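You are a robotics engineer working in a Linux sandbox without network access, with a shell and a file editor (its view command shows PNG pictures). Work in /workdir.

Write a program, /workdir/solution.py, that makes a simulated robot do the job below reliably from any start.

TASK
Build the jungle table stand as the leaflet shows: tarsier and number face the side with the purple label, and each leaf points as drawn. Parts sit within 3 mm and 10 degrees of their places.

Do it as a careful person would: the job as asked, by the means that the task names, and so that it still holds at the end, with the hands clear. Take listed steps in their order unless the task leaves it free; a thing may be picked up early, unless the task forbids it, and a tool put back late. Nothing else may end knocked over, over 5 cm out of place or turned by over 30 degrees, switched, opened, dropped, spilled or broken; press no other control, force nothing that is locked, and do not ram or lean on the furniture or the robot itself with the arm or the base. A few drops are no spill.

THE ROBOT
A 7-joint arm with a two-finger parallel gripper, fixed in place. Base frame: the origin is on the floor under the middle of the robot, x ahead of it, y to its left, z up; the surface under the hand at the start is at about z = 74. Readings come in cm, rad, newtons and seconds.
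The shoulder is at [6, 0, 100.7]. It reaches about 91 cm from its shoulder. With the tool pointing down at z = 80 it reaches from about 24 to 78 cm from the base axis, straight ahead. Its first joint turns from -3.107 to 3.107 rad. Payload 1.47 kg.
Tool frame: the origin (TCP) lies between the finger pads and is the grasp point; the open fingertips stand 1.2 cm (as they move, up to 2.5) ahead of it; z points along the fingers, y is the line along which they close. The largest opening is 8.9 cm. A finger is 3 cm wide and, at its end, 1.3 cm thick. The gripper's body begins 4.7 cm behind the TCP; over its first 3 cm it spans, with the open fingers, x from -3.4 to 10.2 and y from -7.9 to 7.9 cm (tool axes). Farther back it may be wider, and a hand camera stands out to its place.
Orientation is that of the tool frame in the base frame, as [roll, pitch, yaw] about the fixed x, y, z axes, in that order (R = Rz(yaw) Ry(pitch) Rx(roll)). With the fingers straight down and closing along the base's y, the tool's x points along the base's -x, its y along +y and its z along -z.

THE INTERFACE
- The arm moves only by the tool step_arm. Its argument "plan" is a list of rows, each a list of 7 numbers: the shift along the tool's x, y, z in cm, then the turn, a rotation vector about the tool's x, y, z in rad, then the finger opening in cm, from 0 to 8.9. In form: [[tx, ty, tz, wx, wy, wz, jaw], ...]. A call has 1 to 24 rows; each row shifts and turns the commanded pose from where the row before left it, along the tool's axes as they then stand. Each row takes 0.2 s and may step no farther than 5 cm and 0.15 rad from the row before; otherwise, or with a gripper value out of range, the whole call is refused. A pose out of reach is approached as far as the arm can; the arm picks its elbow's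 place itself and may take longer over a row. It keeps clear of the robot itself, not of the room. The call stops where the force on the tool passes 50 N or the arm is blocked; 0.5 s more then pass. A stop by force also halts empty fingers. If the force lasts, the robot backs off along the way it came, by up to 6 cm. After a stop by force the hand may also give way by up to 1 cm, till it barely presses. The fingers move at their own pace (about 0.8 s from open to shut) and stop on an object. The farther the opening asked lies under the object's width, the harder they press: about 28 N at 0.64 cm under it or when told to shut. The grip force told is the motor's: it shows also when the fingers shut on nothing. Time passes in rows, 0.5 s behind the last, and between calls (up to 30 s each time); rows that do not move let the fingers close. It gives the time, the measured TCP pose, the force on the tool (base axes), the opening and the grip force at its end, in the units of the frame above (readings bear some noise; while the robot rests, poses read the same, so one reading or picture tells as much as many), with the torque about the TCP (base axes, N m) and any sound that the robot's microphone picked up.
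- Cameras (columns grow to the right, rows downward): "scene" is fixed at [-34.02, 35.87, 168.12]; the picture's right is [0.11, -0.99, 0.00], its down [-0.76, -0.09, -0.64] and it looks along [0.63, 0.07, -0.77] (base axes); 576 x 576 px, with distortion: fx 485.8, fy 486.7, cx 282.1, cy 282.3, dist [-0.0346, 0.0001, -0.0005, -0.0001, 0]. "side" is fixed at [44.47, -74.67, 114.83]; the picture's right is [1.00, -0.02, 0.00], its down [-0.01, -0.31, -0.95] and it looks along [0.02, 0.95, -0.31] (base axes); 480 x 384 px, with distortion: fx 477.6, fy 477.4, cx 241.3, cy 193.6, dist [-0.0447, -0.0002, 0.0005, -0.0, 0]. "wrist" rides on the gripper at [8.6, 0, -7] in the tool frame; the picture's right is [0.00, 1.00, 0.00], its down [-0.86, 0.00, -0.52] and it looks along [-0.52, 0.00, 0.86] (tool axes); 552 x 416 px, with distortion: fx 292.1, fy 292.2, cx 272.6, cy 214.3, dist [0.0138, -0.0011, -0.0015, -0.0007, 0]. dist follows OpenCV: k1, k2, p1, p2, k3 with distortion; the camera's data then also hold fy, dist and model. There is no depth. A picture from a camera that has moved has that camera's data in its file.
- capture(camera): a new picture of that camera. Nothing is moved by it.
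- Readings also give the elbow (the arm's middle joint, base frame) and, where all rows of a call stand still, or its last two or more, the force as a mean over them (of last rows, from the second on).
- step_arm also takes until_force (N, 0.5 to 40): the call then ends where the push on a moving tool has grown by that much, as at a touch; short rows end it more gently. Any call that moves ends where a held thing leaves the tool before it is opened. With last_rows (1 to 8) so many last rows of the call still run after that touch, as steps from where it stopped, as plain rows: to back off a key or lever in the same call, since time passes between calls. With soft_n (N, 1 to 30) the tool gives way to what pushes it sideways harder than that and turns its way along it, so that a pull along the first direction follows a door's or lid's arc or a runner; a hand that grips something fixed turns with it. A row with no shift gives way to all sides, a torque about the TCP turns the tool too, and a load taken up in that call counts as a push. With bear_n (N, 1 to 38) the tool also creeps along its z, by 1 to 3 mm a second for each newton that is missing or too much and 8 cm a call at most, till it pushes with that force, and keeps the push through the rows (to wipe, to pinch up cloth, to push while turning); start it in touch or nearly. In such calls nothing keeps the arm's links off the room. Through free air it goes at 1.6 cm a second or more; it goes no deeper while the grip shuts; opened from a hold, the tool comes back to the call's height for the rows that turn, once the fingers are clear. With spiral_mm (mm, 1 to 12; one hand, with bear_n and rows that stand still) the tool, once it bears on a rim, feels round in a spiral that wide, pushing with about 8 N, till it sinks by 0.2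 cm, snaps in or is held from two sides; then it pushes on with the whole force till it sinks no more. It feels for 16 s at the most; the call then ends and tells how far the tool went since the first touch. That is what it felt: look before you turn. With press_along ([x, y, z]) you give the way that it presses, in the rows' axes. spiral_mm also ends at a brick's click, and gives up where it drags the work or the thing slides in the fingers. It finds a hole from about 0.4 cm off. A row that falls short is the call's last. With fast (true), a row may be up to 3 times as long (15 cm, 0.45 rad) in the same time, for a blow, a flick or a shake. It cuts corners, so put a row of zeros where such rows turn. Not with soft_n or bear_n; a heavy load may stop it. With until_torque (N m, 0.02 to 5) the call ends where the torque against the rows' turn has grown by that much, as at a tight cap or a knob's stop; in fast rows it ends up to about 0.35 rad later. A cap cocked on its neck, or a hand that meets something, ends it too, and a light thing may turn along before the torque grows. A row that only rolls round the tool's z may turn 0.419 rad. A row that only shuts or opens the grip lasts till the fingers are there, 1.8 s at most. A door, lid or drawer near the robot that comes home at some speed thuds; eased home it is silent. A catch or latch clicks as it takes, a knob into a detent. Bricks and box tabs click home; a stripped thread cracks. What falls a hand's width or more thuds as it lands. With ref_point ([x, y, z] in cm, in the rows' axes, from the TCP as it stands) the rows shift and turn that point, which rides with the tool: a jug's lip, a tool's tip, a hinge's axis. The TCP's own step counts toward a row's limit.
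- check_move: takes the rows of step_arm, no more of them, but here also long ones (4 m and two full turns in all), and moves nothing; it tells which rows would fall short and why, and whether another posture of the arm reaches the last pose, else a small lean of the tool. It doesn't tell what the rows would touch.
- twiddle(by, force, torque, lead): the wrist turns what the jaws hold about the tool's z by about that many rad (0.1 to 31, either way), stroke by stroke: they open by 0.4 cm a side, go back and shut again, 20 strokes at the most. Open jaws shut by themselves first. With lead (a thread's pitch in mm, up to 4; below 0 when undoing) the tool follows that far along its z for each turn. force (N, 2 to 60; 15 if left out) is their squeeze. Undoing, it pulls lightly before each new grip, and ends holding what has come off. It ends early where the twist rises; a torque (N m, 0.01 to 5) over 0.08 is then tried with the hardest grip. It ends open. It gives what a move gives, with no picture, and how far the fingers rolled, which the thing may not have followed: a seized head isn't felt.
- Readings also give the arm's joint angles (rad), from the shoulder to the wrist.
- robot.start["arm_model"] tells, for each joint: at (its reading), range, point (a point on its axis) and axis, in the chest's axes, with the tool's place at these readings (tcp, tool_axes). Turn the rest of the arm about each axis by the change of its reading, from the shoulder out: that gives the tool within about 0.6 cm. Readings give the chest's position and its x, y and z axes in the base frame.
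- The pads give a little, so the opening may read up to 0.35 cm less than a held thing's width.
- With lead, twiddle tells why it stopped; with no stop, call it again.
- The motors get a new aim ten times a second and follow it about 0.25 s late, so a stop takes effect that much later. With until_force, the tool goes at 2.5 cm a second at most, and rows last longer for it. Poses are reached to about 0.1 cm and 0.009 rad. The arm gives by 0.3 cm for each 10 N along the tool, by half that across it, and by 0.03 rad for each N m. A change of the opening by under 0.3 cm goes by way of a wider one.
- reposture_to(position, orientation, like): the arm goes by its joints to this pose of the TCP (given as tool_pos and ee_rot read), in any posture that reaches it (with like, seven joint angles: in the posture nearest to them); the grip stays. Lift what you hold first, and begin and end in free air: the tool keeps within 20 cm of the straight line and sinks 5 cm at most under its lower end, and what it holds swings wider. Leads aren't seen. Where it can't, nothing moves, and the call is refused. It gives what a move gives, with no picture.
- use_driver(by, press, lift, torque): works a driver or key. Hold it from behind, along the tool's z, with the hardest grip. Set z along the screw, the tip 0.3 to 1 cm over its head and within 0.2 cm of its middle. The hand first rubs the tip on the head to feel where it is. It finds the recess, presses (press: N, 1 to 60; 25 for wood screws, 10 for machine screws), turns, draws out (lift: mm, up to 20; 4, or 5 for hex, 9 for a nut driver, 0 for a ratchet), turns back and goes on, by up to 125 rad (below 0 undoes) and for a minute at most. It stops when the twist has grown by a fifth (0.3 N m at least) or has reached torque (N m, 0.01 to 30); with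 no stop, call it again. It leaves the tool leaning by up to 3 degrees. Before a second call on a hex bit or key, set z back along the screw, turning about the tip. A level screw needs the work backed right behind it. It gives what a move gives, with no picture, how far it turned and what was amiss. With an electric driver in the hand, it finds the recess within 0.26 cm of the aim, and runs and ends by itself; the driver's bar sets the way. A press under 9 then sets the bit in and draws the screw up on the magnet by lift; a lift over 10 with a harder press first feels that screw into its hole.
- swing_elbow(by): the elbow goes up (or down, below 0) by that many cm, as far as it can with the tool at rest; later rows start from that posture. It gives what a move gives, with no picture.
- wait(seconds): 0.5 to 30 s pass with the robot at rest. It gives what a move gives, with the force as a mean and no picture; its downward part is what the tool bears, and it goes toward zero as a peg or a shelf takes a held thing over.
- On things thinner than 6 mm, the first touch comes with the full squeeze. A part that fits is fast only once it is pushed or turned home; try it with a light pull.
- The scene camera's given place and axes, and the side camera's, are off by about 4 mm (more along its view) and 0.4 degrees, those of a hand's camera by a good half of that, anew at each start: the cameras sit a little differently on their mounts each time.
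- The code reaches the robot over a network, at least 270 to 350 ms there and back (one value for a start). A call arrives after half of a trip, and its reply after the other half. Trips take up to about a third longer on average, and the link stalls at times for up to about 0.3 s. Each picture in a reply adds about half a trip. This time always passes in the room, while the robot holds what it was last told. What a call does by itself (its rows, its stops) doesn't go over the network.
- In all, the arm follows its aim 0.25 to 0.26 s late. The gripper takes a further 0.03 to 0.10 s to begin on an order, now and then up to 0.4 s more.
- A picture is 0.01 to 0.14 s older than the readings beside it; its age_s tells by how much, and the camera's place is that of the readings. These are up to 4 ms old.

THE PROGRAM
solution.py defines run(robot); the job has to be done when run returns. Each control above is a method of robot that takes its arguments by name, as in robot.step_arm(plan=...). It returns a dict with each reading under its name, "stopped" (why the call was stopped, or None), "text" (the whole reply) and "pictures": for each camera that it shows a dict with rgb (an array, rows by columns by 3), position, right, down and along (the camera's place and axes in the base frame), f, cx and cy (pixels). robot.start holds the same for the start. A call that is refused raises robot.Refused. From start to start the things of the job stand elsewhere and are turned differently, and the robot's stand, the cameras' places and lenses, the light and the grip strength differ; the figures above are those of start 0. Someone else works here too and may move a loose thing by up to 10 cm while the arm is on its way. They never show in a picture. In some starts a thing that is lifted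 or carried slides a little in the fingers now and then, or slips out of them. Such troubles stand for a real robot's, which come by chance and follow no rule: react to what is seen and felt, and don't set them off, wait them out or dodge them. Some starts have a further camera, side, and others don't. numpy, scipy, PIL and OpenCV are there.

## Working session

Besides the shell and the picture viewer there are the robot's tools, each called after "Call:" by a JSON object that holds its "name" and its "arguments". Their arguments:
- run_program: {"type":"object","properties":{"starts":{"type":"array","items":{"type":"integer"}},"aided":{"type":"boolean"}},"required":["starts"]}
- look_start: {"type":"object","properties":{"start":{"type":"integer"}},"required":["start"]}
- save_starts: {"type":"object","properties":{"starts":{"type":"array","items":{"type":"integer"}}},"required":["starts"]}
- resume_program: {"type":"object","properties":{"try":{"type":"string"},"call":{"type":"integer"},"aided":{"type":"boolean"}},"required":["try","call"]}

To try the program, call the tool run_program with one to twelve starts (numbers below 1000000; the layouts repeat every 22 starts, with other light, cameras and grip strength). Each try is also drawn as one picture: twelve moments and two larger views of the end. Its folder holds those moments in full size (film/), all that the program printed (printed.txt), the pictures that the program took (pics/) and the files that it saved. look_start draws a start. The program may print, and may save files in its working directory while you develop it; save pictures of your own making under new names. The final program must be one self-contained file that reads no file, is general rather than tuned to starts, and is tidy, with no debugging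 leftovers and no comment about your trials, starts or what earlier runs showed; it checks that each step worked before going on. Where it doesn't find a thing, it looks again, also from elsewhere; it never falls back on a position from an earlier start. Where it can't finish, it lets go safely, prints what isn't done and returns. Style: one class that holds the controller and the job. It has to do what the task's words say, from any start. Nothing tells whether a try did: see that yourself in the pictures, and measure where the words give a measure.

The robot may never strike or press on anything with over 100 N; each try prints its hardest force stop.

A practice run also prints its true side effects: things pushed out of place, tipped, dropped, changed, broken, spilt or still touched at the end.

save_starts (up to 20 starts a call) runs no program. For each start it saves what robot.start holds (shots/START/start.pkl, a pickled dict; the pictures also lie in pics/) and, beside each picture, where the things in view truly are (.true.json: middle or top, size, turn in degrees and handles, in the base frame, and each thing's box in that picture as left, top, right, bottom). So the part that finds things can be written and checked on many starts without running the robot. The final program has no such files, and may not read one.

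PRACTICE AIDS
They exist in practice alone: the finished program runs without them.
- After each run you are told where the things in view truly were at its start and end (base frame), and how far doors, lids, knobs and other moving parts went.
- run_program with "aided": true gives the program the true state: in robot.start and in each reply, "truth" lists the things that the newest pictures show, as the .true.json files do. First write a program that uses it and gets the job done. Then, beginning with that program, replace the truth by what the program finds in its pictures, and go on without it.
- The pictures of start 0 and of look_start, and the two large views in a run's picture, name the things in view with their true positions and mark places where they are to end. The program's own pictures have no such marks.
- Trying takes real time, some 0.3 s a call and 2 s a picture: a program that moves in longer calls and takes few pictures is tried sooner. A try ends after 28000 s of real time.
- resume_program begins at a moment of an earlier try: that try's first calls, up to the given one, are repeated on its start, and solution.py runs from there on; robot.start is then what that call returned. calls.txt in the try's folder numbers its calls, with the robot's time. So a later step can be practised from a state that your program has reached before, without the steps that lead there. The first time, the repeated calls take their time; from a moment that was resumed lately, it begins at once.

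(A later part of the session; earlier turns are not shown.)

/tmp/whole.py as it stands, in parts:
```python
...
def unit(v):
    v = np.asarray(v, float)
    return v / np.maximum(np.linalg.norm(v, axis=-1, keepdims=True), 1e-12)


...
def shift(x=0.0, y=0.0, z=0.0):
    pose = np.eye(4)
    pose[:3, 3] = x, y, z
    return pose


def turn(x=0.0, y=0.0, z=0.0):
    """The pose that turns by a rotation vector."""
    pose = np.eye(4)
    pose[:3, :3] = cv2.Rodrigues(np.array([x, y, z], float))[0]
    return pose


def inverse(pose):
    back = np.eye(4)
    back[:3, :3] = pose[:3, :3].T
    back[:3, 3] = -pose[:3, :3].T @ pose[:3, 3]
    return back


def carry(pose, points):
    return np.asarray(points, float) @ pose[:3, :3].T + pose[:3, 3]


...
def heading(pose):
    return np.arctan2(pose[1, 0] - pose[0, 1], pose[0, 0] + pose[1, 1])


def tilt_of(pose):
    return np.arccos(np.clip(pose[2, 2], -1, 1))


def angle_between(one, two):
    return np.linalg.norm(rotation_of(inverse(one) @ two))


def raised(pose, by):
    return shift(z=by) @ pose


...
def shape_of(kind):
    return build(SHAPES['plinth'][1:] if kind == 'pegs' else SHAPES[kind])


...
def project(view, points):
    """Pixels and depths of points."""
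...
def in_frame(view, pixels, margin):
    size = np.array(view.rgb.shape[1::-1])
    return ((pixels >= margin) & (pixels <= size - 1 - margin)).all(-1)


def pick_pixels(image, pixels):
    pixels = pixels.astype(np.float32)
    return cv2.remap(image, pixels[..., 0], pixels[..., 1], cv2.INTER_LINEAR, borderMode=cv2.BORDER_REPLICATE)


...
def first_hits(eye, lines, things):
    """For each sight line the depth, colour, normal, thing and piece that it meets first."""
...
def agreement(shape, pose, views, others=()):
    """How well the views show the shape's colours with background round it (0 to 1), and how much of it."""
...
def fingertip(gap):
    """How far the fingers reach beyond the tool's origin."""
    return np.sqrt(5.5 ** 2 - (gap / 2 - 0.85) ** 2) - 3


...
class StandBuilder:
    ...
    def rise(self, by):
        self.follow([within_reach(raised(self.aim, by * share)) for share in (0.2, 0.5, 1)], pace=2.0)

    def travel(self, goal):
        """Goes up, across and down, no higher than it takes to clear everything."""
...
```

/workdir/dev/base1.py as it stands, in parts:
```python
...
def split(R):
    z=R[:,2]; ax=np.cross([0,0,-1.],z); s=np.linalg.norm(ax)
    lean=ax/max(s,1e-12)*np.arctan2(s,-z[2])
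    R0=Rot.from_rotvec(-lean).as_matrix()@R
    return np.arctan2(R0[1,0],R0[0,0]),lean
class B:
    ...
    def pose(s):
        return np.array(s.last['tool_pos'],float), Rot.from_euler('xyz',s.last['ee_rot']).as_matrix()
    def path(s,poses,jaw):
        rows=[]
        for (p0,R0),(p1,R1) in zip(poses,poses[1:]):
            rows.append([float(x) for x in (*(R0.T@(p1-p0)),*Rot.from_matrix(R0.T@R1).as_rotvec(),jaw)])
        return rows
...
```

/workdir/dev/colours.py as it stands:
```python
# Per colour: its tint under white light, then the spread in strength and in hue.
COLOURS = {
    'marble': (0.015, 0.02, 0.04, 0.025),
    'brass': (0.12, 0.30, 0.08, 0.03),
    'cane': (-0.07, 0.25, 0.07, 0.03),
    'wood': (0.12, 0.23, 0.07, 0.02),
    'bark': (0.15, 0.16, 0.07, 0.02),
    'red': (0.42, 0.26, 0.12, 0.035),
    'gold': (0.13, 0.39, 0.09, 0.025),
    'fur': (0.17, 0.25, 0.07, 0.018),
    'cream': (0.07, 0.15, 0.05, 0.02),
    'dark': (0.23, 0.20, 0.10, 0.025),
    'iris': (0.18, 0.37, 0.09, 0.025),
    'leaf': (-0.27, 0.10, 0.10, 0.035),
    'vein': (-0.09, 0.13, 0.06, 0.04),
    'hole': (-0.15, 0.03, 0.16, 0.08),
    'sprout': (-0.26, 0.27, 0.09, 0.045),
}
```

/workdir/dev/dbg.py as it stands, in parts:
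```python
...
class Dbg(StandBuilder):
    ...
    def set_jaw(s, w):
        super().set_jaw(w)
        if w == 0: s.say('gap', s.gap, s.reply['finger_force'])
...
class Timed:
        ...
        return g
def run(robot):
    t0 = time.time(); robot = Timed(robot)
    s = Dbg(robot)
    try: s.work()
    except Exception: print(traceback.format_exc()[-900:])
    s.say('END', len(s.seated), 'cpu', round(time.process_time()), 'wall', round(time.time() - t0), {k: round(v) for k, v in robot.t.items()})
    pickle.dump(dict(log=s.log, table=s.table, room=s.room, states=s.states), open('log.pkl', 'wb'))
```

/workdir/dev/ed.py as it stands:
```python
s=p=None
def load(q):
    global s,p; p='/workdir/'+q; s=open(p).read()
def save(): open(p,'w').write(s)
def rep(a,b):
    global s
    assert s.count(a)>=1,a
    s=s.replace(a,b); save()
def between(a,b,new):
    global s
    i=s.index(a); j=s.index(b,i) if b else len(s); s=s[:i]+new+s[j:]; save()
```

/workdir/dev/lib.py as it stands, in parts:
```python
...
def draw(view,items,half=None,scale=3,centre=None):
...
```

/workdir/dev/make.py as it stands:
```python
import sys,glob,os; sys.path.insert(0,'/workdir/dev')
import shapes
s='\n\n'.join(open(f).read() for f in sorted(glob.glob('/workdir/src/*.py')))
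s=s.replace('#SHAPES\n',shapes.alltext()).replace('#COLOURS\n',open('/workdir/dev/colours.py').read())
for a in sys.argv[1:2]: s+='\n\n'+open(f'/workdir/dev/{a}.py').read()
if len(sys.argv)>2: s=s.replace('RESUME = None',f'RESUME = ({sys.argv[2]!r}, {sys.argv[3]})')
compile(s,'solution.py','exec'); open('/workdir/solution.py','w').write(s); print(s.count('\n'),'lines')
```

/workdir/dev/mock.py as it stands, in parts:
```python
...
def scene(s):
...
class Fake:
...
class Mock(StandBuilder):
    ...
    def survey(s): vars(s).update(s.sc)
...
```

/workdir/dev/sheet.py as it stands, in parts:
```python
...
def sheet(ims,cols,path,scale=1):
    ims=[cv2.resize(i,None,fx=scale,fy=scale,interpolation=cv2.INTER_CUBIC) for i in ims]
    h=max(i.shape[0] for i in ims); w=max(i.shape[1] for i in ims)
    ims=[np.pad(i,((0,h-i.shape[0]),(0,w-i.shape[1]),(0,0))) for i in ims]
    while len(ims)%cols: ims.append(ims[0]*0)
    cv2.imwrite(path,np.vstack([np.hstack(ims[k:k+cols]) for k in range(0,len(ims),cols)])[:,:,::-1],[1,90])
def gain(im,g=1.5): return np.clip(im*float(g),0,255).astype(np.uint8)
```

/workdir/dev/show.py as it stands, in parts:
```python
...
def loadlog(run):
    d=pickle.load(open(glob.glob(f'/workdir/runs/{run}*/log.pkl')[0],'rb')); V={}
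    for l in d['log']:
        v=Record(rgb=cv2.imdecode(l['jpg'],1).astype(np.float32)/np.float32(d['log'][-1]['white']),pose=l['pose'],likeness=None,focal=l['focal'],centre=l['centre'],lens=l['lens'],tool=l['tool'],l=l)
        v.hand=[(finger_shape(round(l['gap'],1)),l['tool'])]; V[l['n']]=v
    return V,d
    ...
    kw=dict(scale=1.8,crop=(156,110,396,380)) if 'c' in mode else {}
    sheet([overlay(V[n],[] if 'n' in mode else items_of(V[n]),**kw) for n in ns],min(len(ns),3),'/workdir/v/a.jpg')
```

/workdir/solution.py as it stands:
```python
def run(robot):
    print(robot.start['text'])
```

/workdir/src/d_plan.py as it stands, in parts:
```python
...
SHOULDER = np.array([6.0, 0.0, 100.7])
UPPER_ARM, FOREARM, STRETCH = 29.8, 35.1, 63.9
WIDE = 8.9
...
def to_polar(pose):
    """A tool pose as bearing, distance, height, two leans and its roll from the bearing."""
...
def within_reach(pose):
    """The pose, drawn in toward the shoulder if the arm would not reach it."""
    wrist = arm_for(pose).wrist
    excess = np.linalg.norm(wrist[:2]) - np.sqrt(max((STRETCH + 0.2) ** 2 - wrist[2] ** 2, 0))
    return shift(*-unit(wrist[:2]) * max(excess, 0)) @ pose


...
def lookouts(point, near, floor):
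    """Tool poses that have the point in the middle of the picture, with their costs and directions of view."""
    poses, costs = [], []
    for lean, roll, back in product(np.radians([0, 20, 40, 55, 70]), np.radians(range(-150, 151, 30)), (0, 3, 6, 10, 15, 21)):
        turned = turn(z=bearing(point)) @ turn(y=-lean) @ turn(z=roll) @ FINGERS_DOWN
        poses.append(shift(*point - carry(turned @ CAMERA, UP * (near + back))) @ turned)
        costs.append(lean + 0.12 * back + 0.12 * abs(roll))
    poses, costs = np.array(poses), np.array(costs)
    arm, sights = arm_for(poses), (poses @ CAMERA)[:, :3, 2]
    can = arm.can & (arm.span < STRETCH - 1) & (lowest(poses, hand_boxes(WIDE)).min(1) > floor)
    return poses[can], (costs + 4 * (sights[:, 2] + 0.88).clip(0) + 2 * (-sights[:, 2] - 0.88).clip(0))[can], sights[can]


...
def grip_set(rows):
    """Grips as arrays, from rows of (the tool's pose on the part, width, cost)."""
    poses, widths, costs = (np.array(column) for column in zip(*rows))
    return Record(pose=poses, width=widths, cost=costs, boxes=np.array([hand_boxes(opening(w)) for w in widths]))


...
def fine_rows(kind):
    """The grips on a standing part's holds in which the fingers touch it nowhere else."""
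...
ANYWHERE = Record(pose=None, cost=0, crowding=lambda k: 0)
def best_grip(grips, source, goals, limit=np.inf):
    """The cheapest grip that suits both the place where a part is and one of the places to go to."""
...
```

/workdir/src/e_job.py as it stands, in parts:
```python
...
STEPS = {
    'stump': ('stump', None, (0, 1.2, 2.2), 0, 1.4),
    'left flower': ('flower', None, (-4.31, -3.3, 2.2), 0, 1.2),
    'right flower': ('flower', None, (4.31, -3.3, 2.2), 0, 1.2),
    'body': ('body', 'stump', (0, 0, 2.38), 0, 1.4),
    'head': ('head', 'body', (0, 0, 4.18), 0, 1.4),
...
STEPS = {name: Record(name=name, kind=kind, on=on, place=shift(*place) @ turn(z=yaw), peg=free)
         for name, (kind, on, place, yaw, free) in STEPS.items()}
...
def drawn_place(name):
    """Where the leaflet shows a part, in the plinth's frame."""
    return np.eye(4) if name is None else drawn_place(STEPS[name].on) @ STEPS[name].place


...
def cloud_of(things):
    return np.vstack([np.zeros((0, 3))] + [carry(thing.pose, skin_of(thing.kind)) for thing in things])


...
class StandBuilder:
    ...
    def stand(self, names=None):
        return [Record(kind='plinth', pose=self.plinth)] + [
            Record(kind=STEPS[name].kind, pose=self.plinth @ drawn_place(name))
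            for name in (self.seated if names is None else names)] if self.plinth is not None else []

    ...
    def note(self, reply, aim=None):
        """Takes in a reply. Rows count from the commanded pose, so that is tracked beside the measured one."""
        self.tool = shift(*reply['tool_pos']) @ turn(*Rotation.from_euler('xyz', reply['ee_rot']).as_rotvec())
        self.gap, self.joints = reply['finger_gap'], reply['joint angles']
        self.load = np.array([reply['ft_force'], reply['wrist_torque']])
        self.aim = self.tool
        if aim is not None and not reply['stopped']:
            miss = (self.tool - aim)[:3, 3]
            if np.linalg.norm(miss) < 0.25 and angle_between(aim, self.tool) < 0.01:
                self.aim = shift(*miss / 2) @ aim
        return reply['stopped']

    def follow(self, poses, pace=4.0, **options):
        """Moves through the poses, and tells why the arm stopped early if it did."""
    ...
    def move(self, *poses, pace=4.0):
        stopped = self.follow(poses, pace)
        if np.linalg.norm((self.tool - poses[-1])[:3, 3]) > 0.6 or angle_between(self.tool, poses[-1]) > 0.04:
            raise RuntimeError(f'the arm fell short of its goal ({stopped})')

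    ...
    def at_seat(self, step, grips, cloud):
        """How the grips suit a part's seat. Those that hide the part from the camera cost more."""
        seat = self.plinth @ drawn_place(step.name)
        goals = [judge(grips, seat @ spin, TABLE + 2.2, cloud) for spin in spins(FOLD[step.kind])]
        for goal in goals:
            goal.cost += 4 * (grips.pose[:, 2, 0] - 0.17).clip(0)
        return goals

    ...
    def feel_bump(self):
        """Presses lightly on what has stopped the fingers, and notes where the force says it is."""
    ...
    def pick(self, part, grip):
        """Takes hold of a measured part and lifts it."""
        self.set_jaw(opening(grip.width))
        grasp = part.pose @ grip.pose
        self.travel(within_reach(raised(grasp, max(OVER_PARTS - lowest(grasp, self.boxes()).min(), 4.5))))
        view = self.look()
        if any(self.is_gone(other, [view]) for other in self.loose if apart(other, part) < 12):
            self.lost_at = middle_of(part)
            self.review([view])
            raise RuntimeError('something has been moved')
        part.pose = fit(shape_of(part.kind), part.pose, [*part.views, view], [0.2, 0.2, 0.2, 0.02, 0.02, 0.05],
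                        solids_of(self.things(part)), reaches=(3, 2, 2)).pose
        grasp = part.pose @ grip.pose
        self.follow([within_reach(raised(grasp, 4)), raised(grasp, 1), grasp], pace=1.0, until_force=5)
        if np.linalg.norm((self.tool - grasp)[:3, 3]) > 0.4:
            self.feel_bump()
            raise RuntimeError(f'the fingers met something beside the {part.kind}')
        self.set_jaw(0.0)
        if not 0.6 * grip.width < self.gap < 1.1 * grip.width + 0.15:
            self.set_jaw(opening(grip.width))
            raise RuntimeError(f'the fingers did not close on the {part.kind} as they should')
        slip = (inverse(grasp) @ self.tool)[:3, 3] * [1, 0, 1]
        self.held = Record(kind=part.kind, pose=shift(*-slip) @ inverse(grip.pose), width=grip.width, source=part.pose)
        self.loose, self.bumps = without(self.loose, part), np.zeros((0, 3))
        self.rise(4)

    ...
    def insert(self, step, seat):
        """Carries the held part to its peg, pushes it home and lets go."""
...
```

Call:
{"name": "resume_program", "arguments": {"try": "020_start5", "call": 409}}

```text
start 5: the program ran to its end; ended at 1026 s after 0 calls; force stops 0; side effects: none; picture: runs/022_start5/film.png
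truly, at the start (base frame, cm): marble plinth middle [38.5, 33.6, 75.8], turned -45.0 degrees; bamboo cane middle [14.3, 54.4, 78.4], turned -179.0 degrees; bamboo cane middle [21.4, 65.7, 78.4], turned 168.0 degrees; bamboo cane middle [53.4, 34.0, 77.9], turned 8.0 degrees; bamboo cane middle [46.3, 49.0, 77.9], turned -83.0 degrees; bamboo cane middle [-1.2, 46.9, 77.9], turned 108.0 degrees; bamboo leaf middle [30.0, 55.0, 75.1], turned -57.0 degrees; bamboo leaf middle [13.5, 74.1, 74.6], turned 56.0 degrees; bamboo leaf middle [6.6, 48.6, 75.9], turned -45.0 degrees; leaf crown middle [20.2, 47.9, 77.6], turned 57.0 degrees; number sign middle [60.0, 3.4, 78.3], turned -76.0 degrees; tree stump middle [33.0, 17.6, 75.9], turned -74.0 degrees; tarsier body middle [82.8, 8.7, 76.8], turned 63.0 degrees; tarsier head middle [70.1, 18.7, 76.9], turned -17.0 degrees; tarsier ear middle [56.4, 22.0, 76.0], turned 127.0 degrees; tarsier ear middle [42.3, 42.4, 75.5], turned 170.0 degrees
truly, at the end (base frame, cm): marble plinth middle [38.5, 33.6, 75.8], turned -45.0 degrees; bamboo cane middle [34.4, 40.6, 86.5], turned 135.0 degrees; bamboo cane middle [45.7, 29.4, 86.5], turned 135.0 degrees; bamboo cane middle [34.3, 40.6, 80.1], turned 135.0 degrees; bamboo cane middle [45.6, 29.3, 80.1], turned -135.0 degrees; bamboo cane middle [-1.2, 46.9, 77.9], turned 108.0 degrees; bamboo leaf middle [32.0, 43.0, 82.8], turned 135.0 degrees; bamboo leaf middle [13.5, 74.1, 74.6], turned 56.0 degrees; bamboo leaf middle [48.0, 27.1, 82.8], turned -45.0 degrees; leaf crown middle [20.3, 48.0, 77.6], turned 57.0 degrees; number sign middle [60.0, 3.4, 78.3], turned -76.0 degrees; tree stump middle [39.4, 34.4, 78.1], turned -44.0 degrees; tarsier body middle [39.8,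 34.8, 81.4], turned -44.0 degrees; tarsier head middle [39.4, 34.4, 85.2], turned -45.0 degrees; tarsier ear middle [40.5, 33.3, 88.3], turned -44.0 degrees; tarsier ear middle [38.4, 35.4, 88.3], turned -45.0 degrees
clock: 1026.0
tool_pos: [12.1, 71.68, 77.18]
ee_rot: [3.135, -0.152, 0.981]
ft_force: [1.1, 0.0, 0.5]
wrist_torque: [-0.05, -0.02, 0.0]
finger_gap: 3.9
finger_force: 0.0
joint angles: [1.613, 1.035, -0.182, 1.077, 0.089, 0.911, 0.497]
elbow: [5.7, 27.86, 111.38]
joints allow a turn about the tool's z of: [2.793, -3.84]
chest position: [-0.0, -0.01, 100.69]
chest axes: [[1.0, 0.0, 0.0], [0.0, 1.0, 0.0], [0.0, 0.0, 1.0]]
```

```bash
cd /workdir && python3 - <<'E'
import sys; sys.path.insert(0,'dev')
from ed import *
load('src/d_plan.py')
rep("29.8, 35.1, 63.9","29.8, 35.1, 64.6")
rep("(STRETCH + 0.2) ** 2","(STRETCH + 0.1) ** 2")
rep("arm.span < STRETCH - 1)","arm.span < STRETCH - 1.5)")
load('src/e_job.py')
rep("if np.linalg.norm(miss) < 0.25 and angle_between(aim, self.tool) < 0.01:","if np.linalg.norm(miss) < 0.5 and angle_between(aim, self.tool) < 0.015:")
rep("self.aim = shift(*miss / 2) @ aim","self.aim = shift(*0.4 * miss) @ aim")
rep("""        self.follow([within_reach(raised(grasp, 4)), raised(grasp, 1), grasp], pace=1.0, until_force=5)
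        if np.linalg.norm((self.tool - grasp)[:3, 3]) > 0.4:
            self.feel_bump()
            raise RuntimeError(f'the fingers met something beside the {part.kind}')
""","""        stopped = self.follow([within_reach(raised(grasp, 4)), raised(grasp, 1), grasp], pace=1.0, until_force=5)
        if stopped and self.tool[2, 3] > grasp[2, 3] + 0.4:
            self.feel_bump()
            raise RuntimeError(f'the fingers met something beside the {part.kind}')
        if not stopped and np.linalg.norm((self.tool - grasp)[:3, 3]) > 0.25:
            self.move(grasp)
""")
E
cd dev; cat > t15.py <<'E'
from mock import *
m=Mock(Fake()); m.sc=scene(21); m.survey()
print(m.plinth[:3,3],np.degrees(heading(m.plinth)))
for i,st in enumerate(STEPS.values()):
    m.seated=tuple(STEPS)[:i]; g=grip_set(fine_rows(st.kind)); seat=m.plinth@drawn_place(st.name); out=[]
    for cloud in (np.vstack([m.room,cloud_of(m.stand())]),np.vstack([m.table.wall,cloud_of(m.stand())]),cloud_of(m.stand())):
        b=best_grip(g,ANYWHERE,m.at_seat(st,g,cloud))
        out.append(f'c{b.cost:.1f} L{180-np.degrees(tilt_of(b.goal@b.pose)):.0f} roll{np.degrees(to_polar(b.goal@b.pose)[5]):.0f}' if b else 'X')
    print(st.name,f'r {np.linalg.norm((seat[:3,3]-SHOULDER)[:2]):.0f}',out, 'room dist',np.linalg.norm(m.room-seat[:3,3],axis=1).min().round())
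E
OMP_NUM_THREADS=1 python3 t15.py; ls ../shots/21/pics
```

```text
[ 75.3 -16.3  74. ] 176.0
stump r 71 ['c0.8 L0 roll10', 'c0.8 L0 roll10', 'c0.8 L0 roll10'] room dist 2.0
left flower r 75 ['X', 'c1.6 L10 roll6', 'c1.6 L10 roll6'] room dist 1.0
right flower r 66 ['X', 'c0.2 L0 roll-53', 'c0.2 L0 roll-53'] room dist 2.0
body r 71 ['c1.2 L10 roll10', 'c1.2 L10 roll10', 'c1.2 L10 roll10'] room dist 4.0
head r 71 ['c4.1 L10 roll-80', 'c4.1 L10 roll-80', 'c4.1 L10 roll-80'] room dist 6.0
left ear r 73 ['c2.4 L10 roll10', 'c2.4 L10 roll10', 'c2.4 L10 roll10'] room dist 9.0
right ear r 70 ['c1.8 L10 roll10', 'c1.8 L10 roll10', 'c1.8 L10 roll10'] room dist 9.0
low left cane r 79 ['c5.2 L20 roll10', 'c5.2 L20 roll10', 'c5.2 L20 roll10'] room dist 3.0
low right cane r 64 ['c1.2 L0 roll-78', 'c1.2 L0 roll-78', 'c1.2 L0 roll-78'] room dist 3.0
left leaf r 79 ['X', 'X', 'X'] room dist 6.0
right leaf r 64 ['c1.7 L10 roll12', 'c1.7 L10 roll12', 'c1.7 L10 roll12'] room dist 6.0
middle left cane r 79 ['c3.2 L20 roll10', 'c3.2 L20 roll10', 'c3.2 L20 roll10'] room dist 7.0
top right cane r 64 ['c0.0 L0 roll12', 'c0.0 L0 roll12', 'c0.0 L0 roll12'] room dist 6.0
back leaf r 79 ['X', 'c5.5 L50 roll119', 'c5.5 L50 roll119'] room dist 10.0
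top left cane r 79 ['c3.6 L30 roll10', 'c3.6 L30 roll10', 'c3.6 L30 roll10'] room dist 11.0
sign r 64 ['c0.1 L0 roll12', 'c0.1 L0 roll12', 'c0.1 L0 roll12'] room dist 10.0
crown r 79 ['c2.4 L40 roll144', 'c2.4 L40 roll144', 'c2.4 L40 roll144'] room dist 12.0
000_scene.json
000_scene.png
000_scene.true.json
000_side.json
000_side.png
000_side.true.json
000_wrist.json
000_wrist.png
000_wrist.true.json
```

View /workdir/shots/21/pics/000_scene.png

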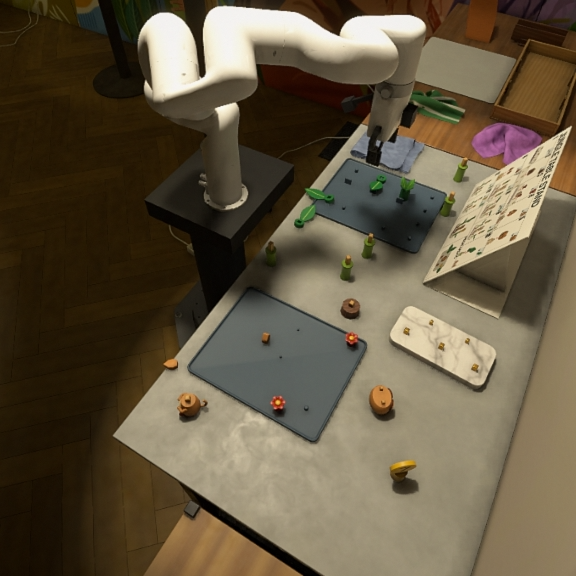

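```bash
cd /workdir && cat > dev/x_drag.py <<'E'
exec(open('/workdir/dev/dbg.py').read().split('def run(robot)')[0])
def run(robot):
    s=Dbg(Timed(robot)); s.survey()
    pickle.dump(dict(log=s.log, table=s.table, room=s.room, plinth=s.plinth, loose=s.loose), open('log.pkl', 'wb'))
    print('room dist',np.linalg.norm(s.room-s.plinth[:3,3],axis=1).min())
    g=s.plinth@shift(0,1.2,2.45)@turn(z=np.pi)@FINGERS_DOWN@shift(z=-fingertip(1.0))
    print(to_polar(g))
    s.set_jaw(2.2); s.travel(raised(g,8)); s.follow([raised(g,1),g],pace=1,until_force=5); s.set_jaw(0.)
    def rep(tag):
        s.follow([s.aim]*3); print(tag,s.tool[:3,3],np.degrees(heading(s.tool@FINGERS_DOWN)).round(1),s.load.ravel(),s.gap)
    rep('grip')
    s.follow([shift(-2,0,0)@s.aim],pace=.5); rep('drag')
    s.follow([s.aim@turn(z=.2)],pace=.5); rep('turn')
    s.follow([raised(s.aim,1.5)],pace=.5); rep('lift')
    s.follow([s.aim@turn(z=.4)],pace=.5); rep('turn')
    s.follow([shift(-1,-5,0)@s.aim],pace=.5); rep('moved')
    s.follow([raised(s.aim,-1.5)],pace=.3); rep('down')
    s.set_jaw(2.2); s.rise(10)
E
python3 dev/make.py x_drag
```

```text
1599 lines
```

Call:
{"name": "run_program", "arguments": {"starts": [21]}}

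```text
start 21: the program ran to its end; ended at 182 s after 79 calls; force stops 0; side effects: none; picture: runs/023_start21/film.png
truly, at the start (base frame, cm): marble plinth middle [75.3, -16.3, 75.8], turned 176.0 degrees; bamboo cane middle [61.4, 40.8, 77.9], turned -44.0 degrees; bamboo cane middle [48.0, -8.8, 77.9], turned 48.0 degrees; bamboo cane middle [62.6, 25.2, 77.9], turned -4.0 degrees; bamboo cane middle [49.8, 0.3, 77.9], turned 98.0 degrees; bamboo cane middle [29.7, -14.3, 77.9], turned -97.0 degrees; bamboo leaf middle [29.9, 3.9, 75.0], turned 86.0 degrees; bamboo leaf middle [42.0, 24.7, 75.9], turned -90.0 degrees; bamboo leaf middle [29.3, 12.7, 75.4], turned 178.0 degrees; leaf crown middle [50.4, 24.5, 77.6], turned -32.0 degrees; number sign middle [77.2, -46.6, 77.8], turned 39.0 degrees; tree stump middle [53.5, -17.5, 75.9], turned 86.0 degrees; tarsier body middle [35.7, -55.3, 76.8], turned -55.0 degrees; tarsier head middle [68.5, -35.3, 76.4], turned 121.0 degrees; tarsier ear middle [40.6, -34.6, 76.0], turned -81.0 degrees; tarsier ear middle [25.7, -50.2, 74.6], turned -53.0 degrees
truly, at the end (base frame, cm): marble plinth middle [73.0, -21.6, 75.8], turned 142.0 degrees; bamboo cane middle [61.4, 40.8, 77.9], turned -44.0 degrees; bamboo cane middle [48.0, -8.8, 77.9], turned 48.0 degrees; bamboo cane middle [62.6, 25.2, 77.9], turned -4.0 degrees; bamboo cane middle [49.8, 0.3, 77.9], turned 98.0 degrees; bamboo cane middle [29.7, -14.3, 77.9], turned -97.0 degrees; bamboo leaf middle [29.9, 3.9, 75.0], turned 86.0 degrees; bamboo leaf middle [42.0, 24.7, 75.9], turned -90.0 degrees; bamboo leaf middle [29.3, 12.7, 75.4], turned 178.0 degrees; leaf crown middle [50.4, 24.5, 77.6], turned -32.0 degrees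; number sign middle [77.2, -46.6, 77.8], turned 39.0 degrees; tree stump middle [53.5, -17.5, 75.9], turned 86.0 degrees; tarsier body middle [35.7, -55.3, 76.8], turned -55.0 degrees; tarsier head middle [68.5, -35.3, 76.4], turned 121.0 degrees; tarsier ear middle [40.6, -34.6, 76.0], turned -81.0 degrees; tarsier ear middle [25.7, -50.2, 74.6], turned -53.0 degrees
[120s p24] mount [ 0.    0.23 -0.21] [ 0.2  0.2 -0.1] plinth [ 75.32 -16.31  74.  ] 176.2
[120s p24] parts head0.94@69,-35 sign0.93@77,-47 body0.92@35,-56 leaf0.90@42,28 stump0.88@54,-17 leaf0.86@30,0 cane0.86@48,-9 cane0.84@61,41 ear0.83@41,-35 cane0.83@63,25 crown0.82@50,25 cane0.78@30,-14 cane0.78@50,0 flower0.75@51,-47 flower0.74@57,-26 ear0.70@26,-50 leaf0.70@33,13
room dist 17.722979425028782
[-0.25 71.42 78.94 -0.   -0.    0.18]
[155s p24] gap 1.01 27.9
grip [ 75.26 -17.53  79.03] -3.9 [ 0.3   0.9   0.5  -0.02  0.04  0.05] 1.01
drag [ 73.43 -17.43  79.05] -4.1 [ 4.1   0.7  -0.6   0.08 -0.11 -0.15] 1.01
turn [ 73.35 -17.42  79.07] -14.8 [ 2.1   1.    0.5   0.1  -0.13  0.24] 1.15
lift [ 73.19 -17.54  80.02] -15.2 [ -0.5    0.3  -12.9   -0.09   0.04  -0.02] 1.0
turn [ 73.28 -17.53  80.57] -38.1 [ -0.3   0.  -12.   -0.1   0.1   0. ] 1.0
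moved [ 72.28 -22.53  80.56] -38.1 [ -0.1    0.8  -12.6   -0.12   0.12   0.  ] 1.0
down [ 72.23 -22.53  79.31] -38.1 [ -0.7   -1.5  -10.    -0.04   0.08   0.02] 1.0
```

```bash
cd /workdir/dev && cat > t16.py <<'E'
from show import *
import re
rng=np.random.default_rng(0)
def comp(kind,pose,views,others):
    r=fit(shape_of(kind),pose,views,[.7,.7,.3,.03,.03,.3] if kind!='leaf' else [.7,.7,.3,.2,.2,.3],others,reaches=(8,6,4,3,2,2)); a=agreement(shape_of(kind),r.pose,views,others)
    return a.inside,(a.score/max(a.inside,1e-6)-.6)/.4,r.match,a.score*min(1,.2+1.3*r.match)
P={};N={}
for run in sys.argv[1:]:
    V,d=loadlog(run)
    for l in open(glob.glob(f'/workdir/runs/{run}*/printed.txt')[0]):
        m=re.match(r'\[\d+s p(\d+)\] measured (\w+) \S+ \[(.*?)\]',l)
        if not m or int(m[1])+1 not in V: continue
        n=int(m[1]); pos=np.array(m[3].split(),float); th=V[n+1].l['things']
        c=[i for i,(k,p) in enumerate(th) if k==m[2] and np.linalg.norm(p[:3,3]-pos)<.3]
        if not c: continue
        k,p=th[c[0]]; others=[(shape_of(a),b) for i,(a,b) in enumerate(th) if i!=c[0]]; vs=[V[n-1],V[n]]
        P.setdefault(k,[]).append(comp(k,p,vs,others))
        for _ in range(4):
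            a=rng.uniform(0,6.3); q=shift(6*np.cos(a),6*np.sin(a))@p
            if min(np.linalg.norm((b-q)[:2,3]) for _,b in th)>5: N.setdefault(k,[]).append(comp(k,q,vs,others+[(shape_of(k),p)]))
for k in P:
    p=np.array(P[k]); n=np.array(N.get(k,[[0]*4])); print(k,len(p),'worst pos',p[p[:,3].argmin()].round(2),'min',p.min(0).round(2),'| worst neg',n[n[:,3].argmax()].round(2),'max',n.max(0).round(2))
E
OMP_NUM_THREADS=1 python3 t16.py 020_start5 018_start1 018_start2 018_start6 019_start5
```

```text
stump 8 worst pos [0.69 0.9  0.55 0.61] min [0.69 0.72 0.55 0.61] | worst neg [0.26 0.61 0.09 0.07] max [0.26 1.   0.09 0.07]
flower 11 worst pos [0.86 0.61 0.79 0.73] min [0.85 0.59 0.78 0.73] | worst neg [0.09 0.62 0.08 0.02] max [0.11 1.   0.08 0.02]
body 5 worst pos [0.78 0.54 0.53 0.57] min [0.78 0.54 0.53 0.57] | worst neg [0.24 0.78 0.06 0.06] max [0.24 0.99 0.06 0.06]
head 9 worst pos [0.93 0.71 0.57 0.77] min [0.92 0.71 0.56 0.77] | worst neg [0.09 0.78 0.05 0.02] max [0.09 0.99 0.06 0.02]
ear 4 worst pos [0.93 0.44 0.56 0.67] min [0.84 0.44 0.56 0.67] | worst neg [0.   0.93 0.03 0.  ] max [0.   0.97 0.04 0.  ]
cane 9 worst pos [0.87 0.72 0.71 0.77] min [0.83 0.72 0.62 0.77] | worst neg [0.26 0.48 0.05 0.05] max [0.26 1.   0.05 0.05]
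leaf 16 worst pos [0.7  0.94 0.68 0.68] min [0.7  0.94 0.67 0.68] | worst neg [0.21 0.95 0.06 0.06] max [0.21 1.   0.1  0.06]
sign 1 worst pos [0.82 0.91 0.67 0.79] min [0.82 0.91 0.67 0.79] | worst neg [0.01 0.87 0.02 0.  ] max [0.01 0.95 0.04 0.  ]
crown 1 worst pos [0.89 0.98 0.68 0.88] min [0.89 0.98 0.68 0.88] | worst neg [0.   0.98 0.03 0.  ] max [0.   0.99 0.03 0.  ]
```

```bash
cd /workdir/dev && cat > t17.py <<'E'
from show import *
ims=[]
for run,yaw in (('020_start5',-76),('020_start1',-32),('023_start21',39)):
    V,d=loadlog(run); P=[p for v in V.values() for k,p in v.l['things'] if k=='sign']
    p=P[0] if P else [x.pose for x in d['loose'] if x.kind=='sign'][0]
    p=shift(*p[:3,3])@turn(z=np.radians(yaw)); c=carry(p,[0,0,5.3]); C=[]
    for n,v in V.items():
        u,z=project(v,c); e=carry(inverse(p),v.pose[:3,3])-[0,0,5.3]
        if z>5 and in_frame(v,u,20) and n<136: C.append((e[1]/np.linalg.norm(e)/z,n,u,z))
    C.sort(key=lambda x:x[0])
    for s,n,u,z in C[:2]+C[-2:]:
        im=draw(V[n],[],half=int(3.5*292/z),scale=110/int(3.5*292/z),centre=u); cv2.putText(im,('front ' if s<0 else 'back ')+str(n),(4,18),0,.6,(255,255,0),2); ims.append(im)
sheet(ims,4,'/workdir/v/a.jpg')
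E
python3 t17.py
```

```text
(no output)
```

View /workdir/v/a.jpg

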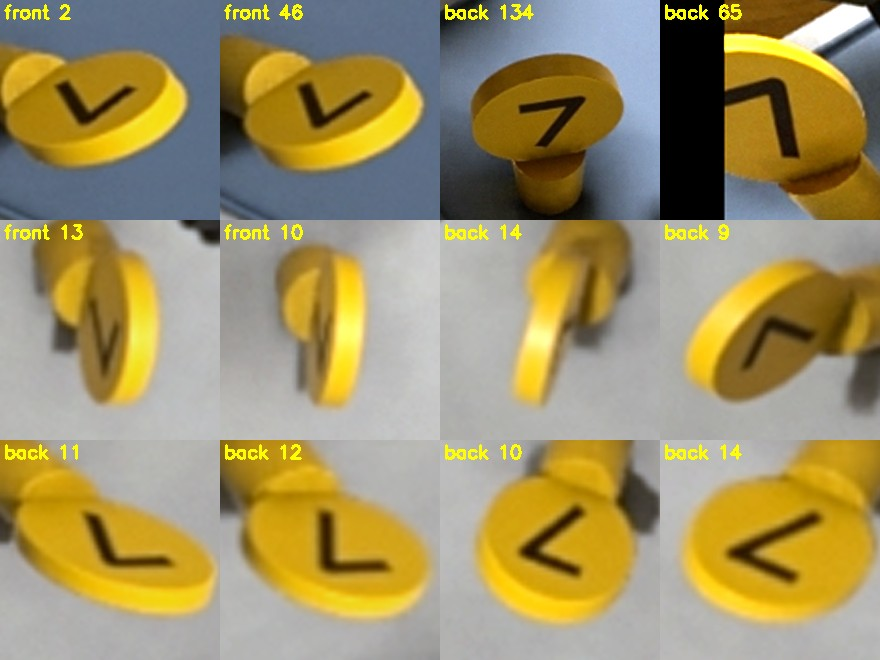

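```bash
cd /workdir/dev && cat > t18.py <<'E'
from show import *
ims=[]
for run in ('020_start5','023_start21','018_start2','018_start6'):
    V,d=loadlog(run); sk=d['room'][-600:].reshape(20,30,3)
    a,b,c=sk[0,0],sk[0,-1],sk[-1,0]; W=640;H=int(W*30/np.linalg.norm(b-a))
    u,w=np.meshgrid(np.linspace(0,1,W),np.linspace(1,0,H)); n=unit(np.cross(b-a,c-a)); n*=-np.sign(n[2])
    P=a+u[...,None]*(b-a)+w[...,None]*(c-a)+.5*n
    if np.cross(a-SHOULDER,b-a)[2]>0: P=P[:,::-1]
    best=np.full((H,W),1e9); out=np.zeros((H,W,3))
    for k in range(1,20):
        v=V[k]; px,z=project(v,P); ok=in_frame(v,px,2)&(z>5)&(px[...,1]<416)
        ok&=first_hits(v.pose[:3,3],unit(P-v.pose[:3,3]).reshape(-1,3),v.hand).thing.reshape(H,W)<0
        cost=np.where(ok,np.linalg.norm(P.mean((0,1))-v.pose[:3,3]),1e9); m=cost<best
        out[m]=pick_pixels(v.rgb,px)[m]; best=np.minimum(best,cost)
    im=np.zeros((470,W,3),np.uint8); im[:H]=gain(out,230/np.percentile(out,90))[:470]; ims.append(im)
sheet(ims,2,'/workdir/v/a.jpg')
E
python3 t18.py
```

```text
(no output)
```

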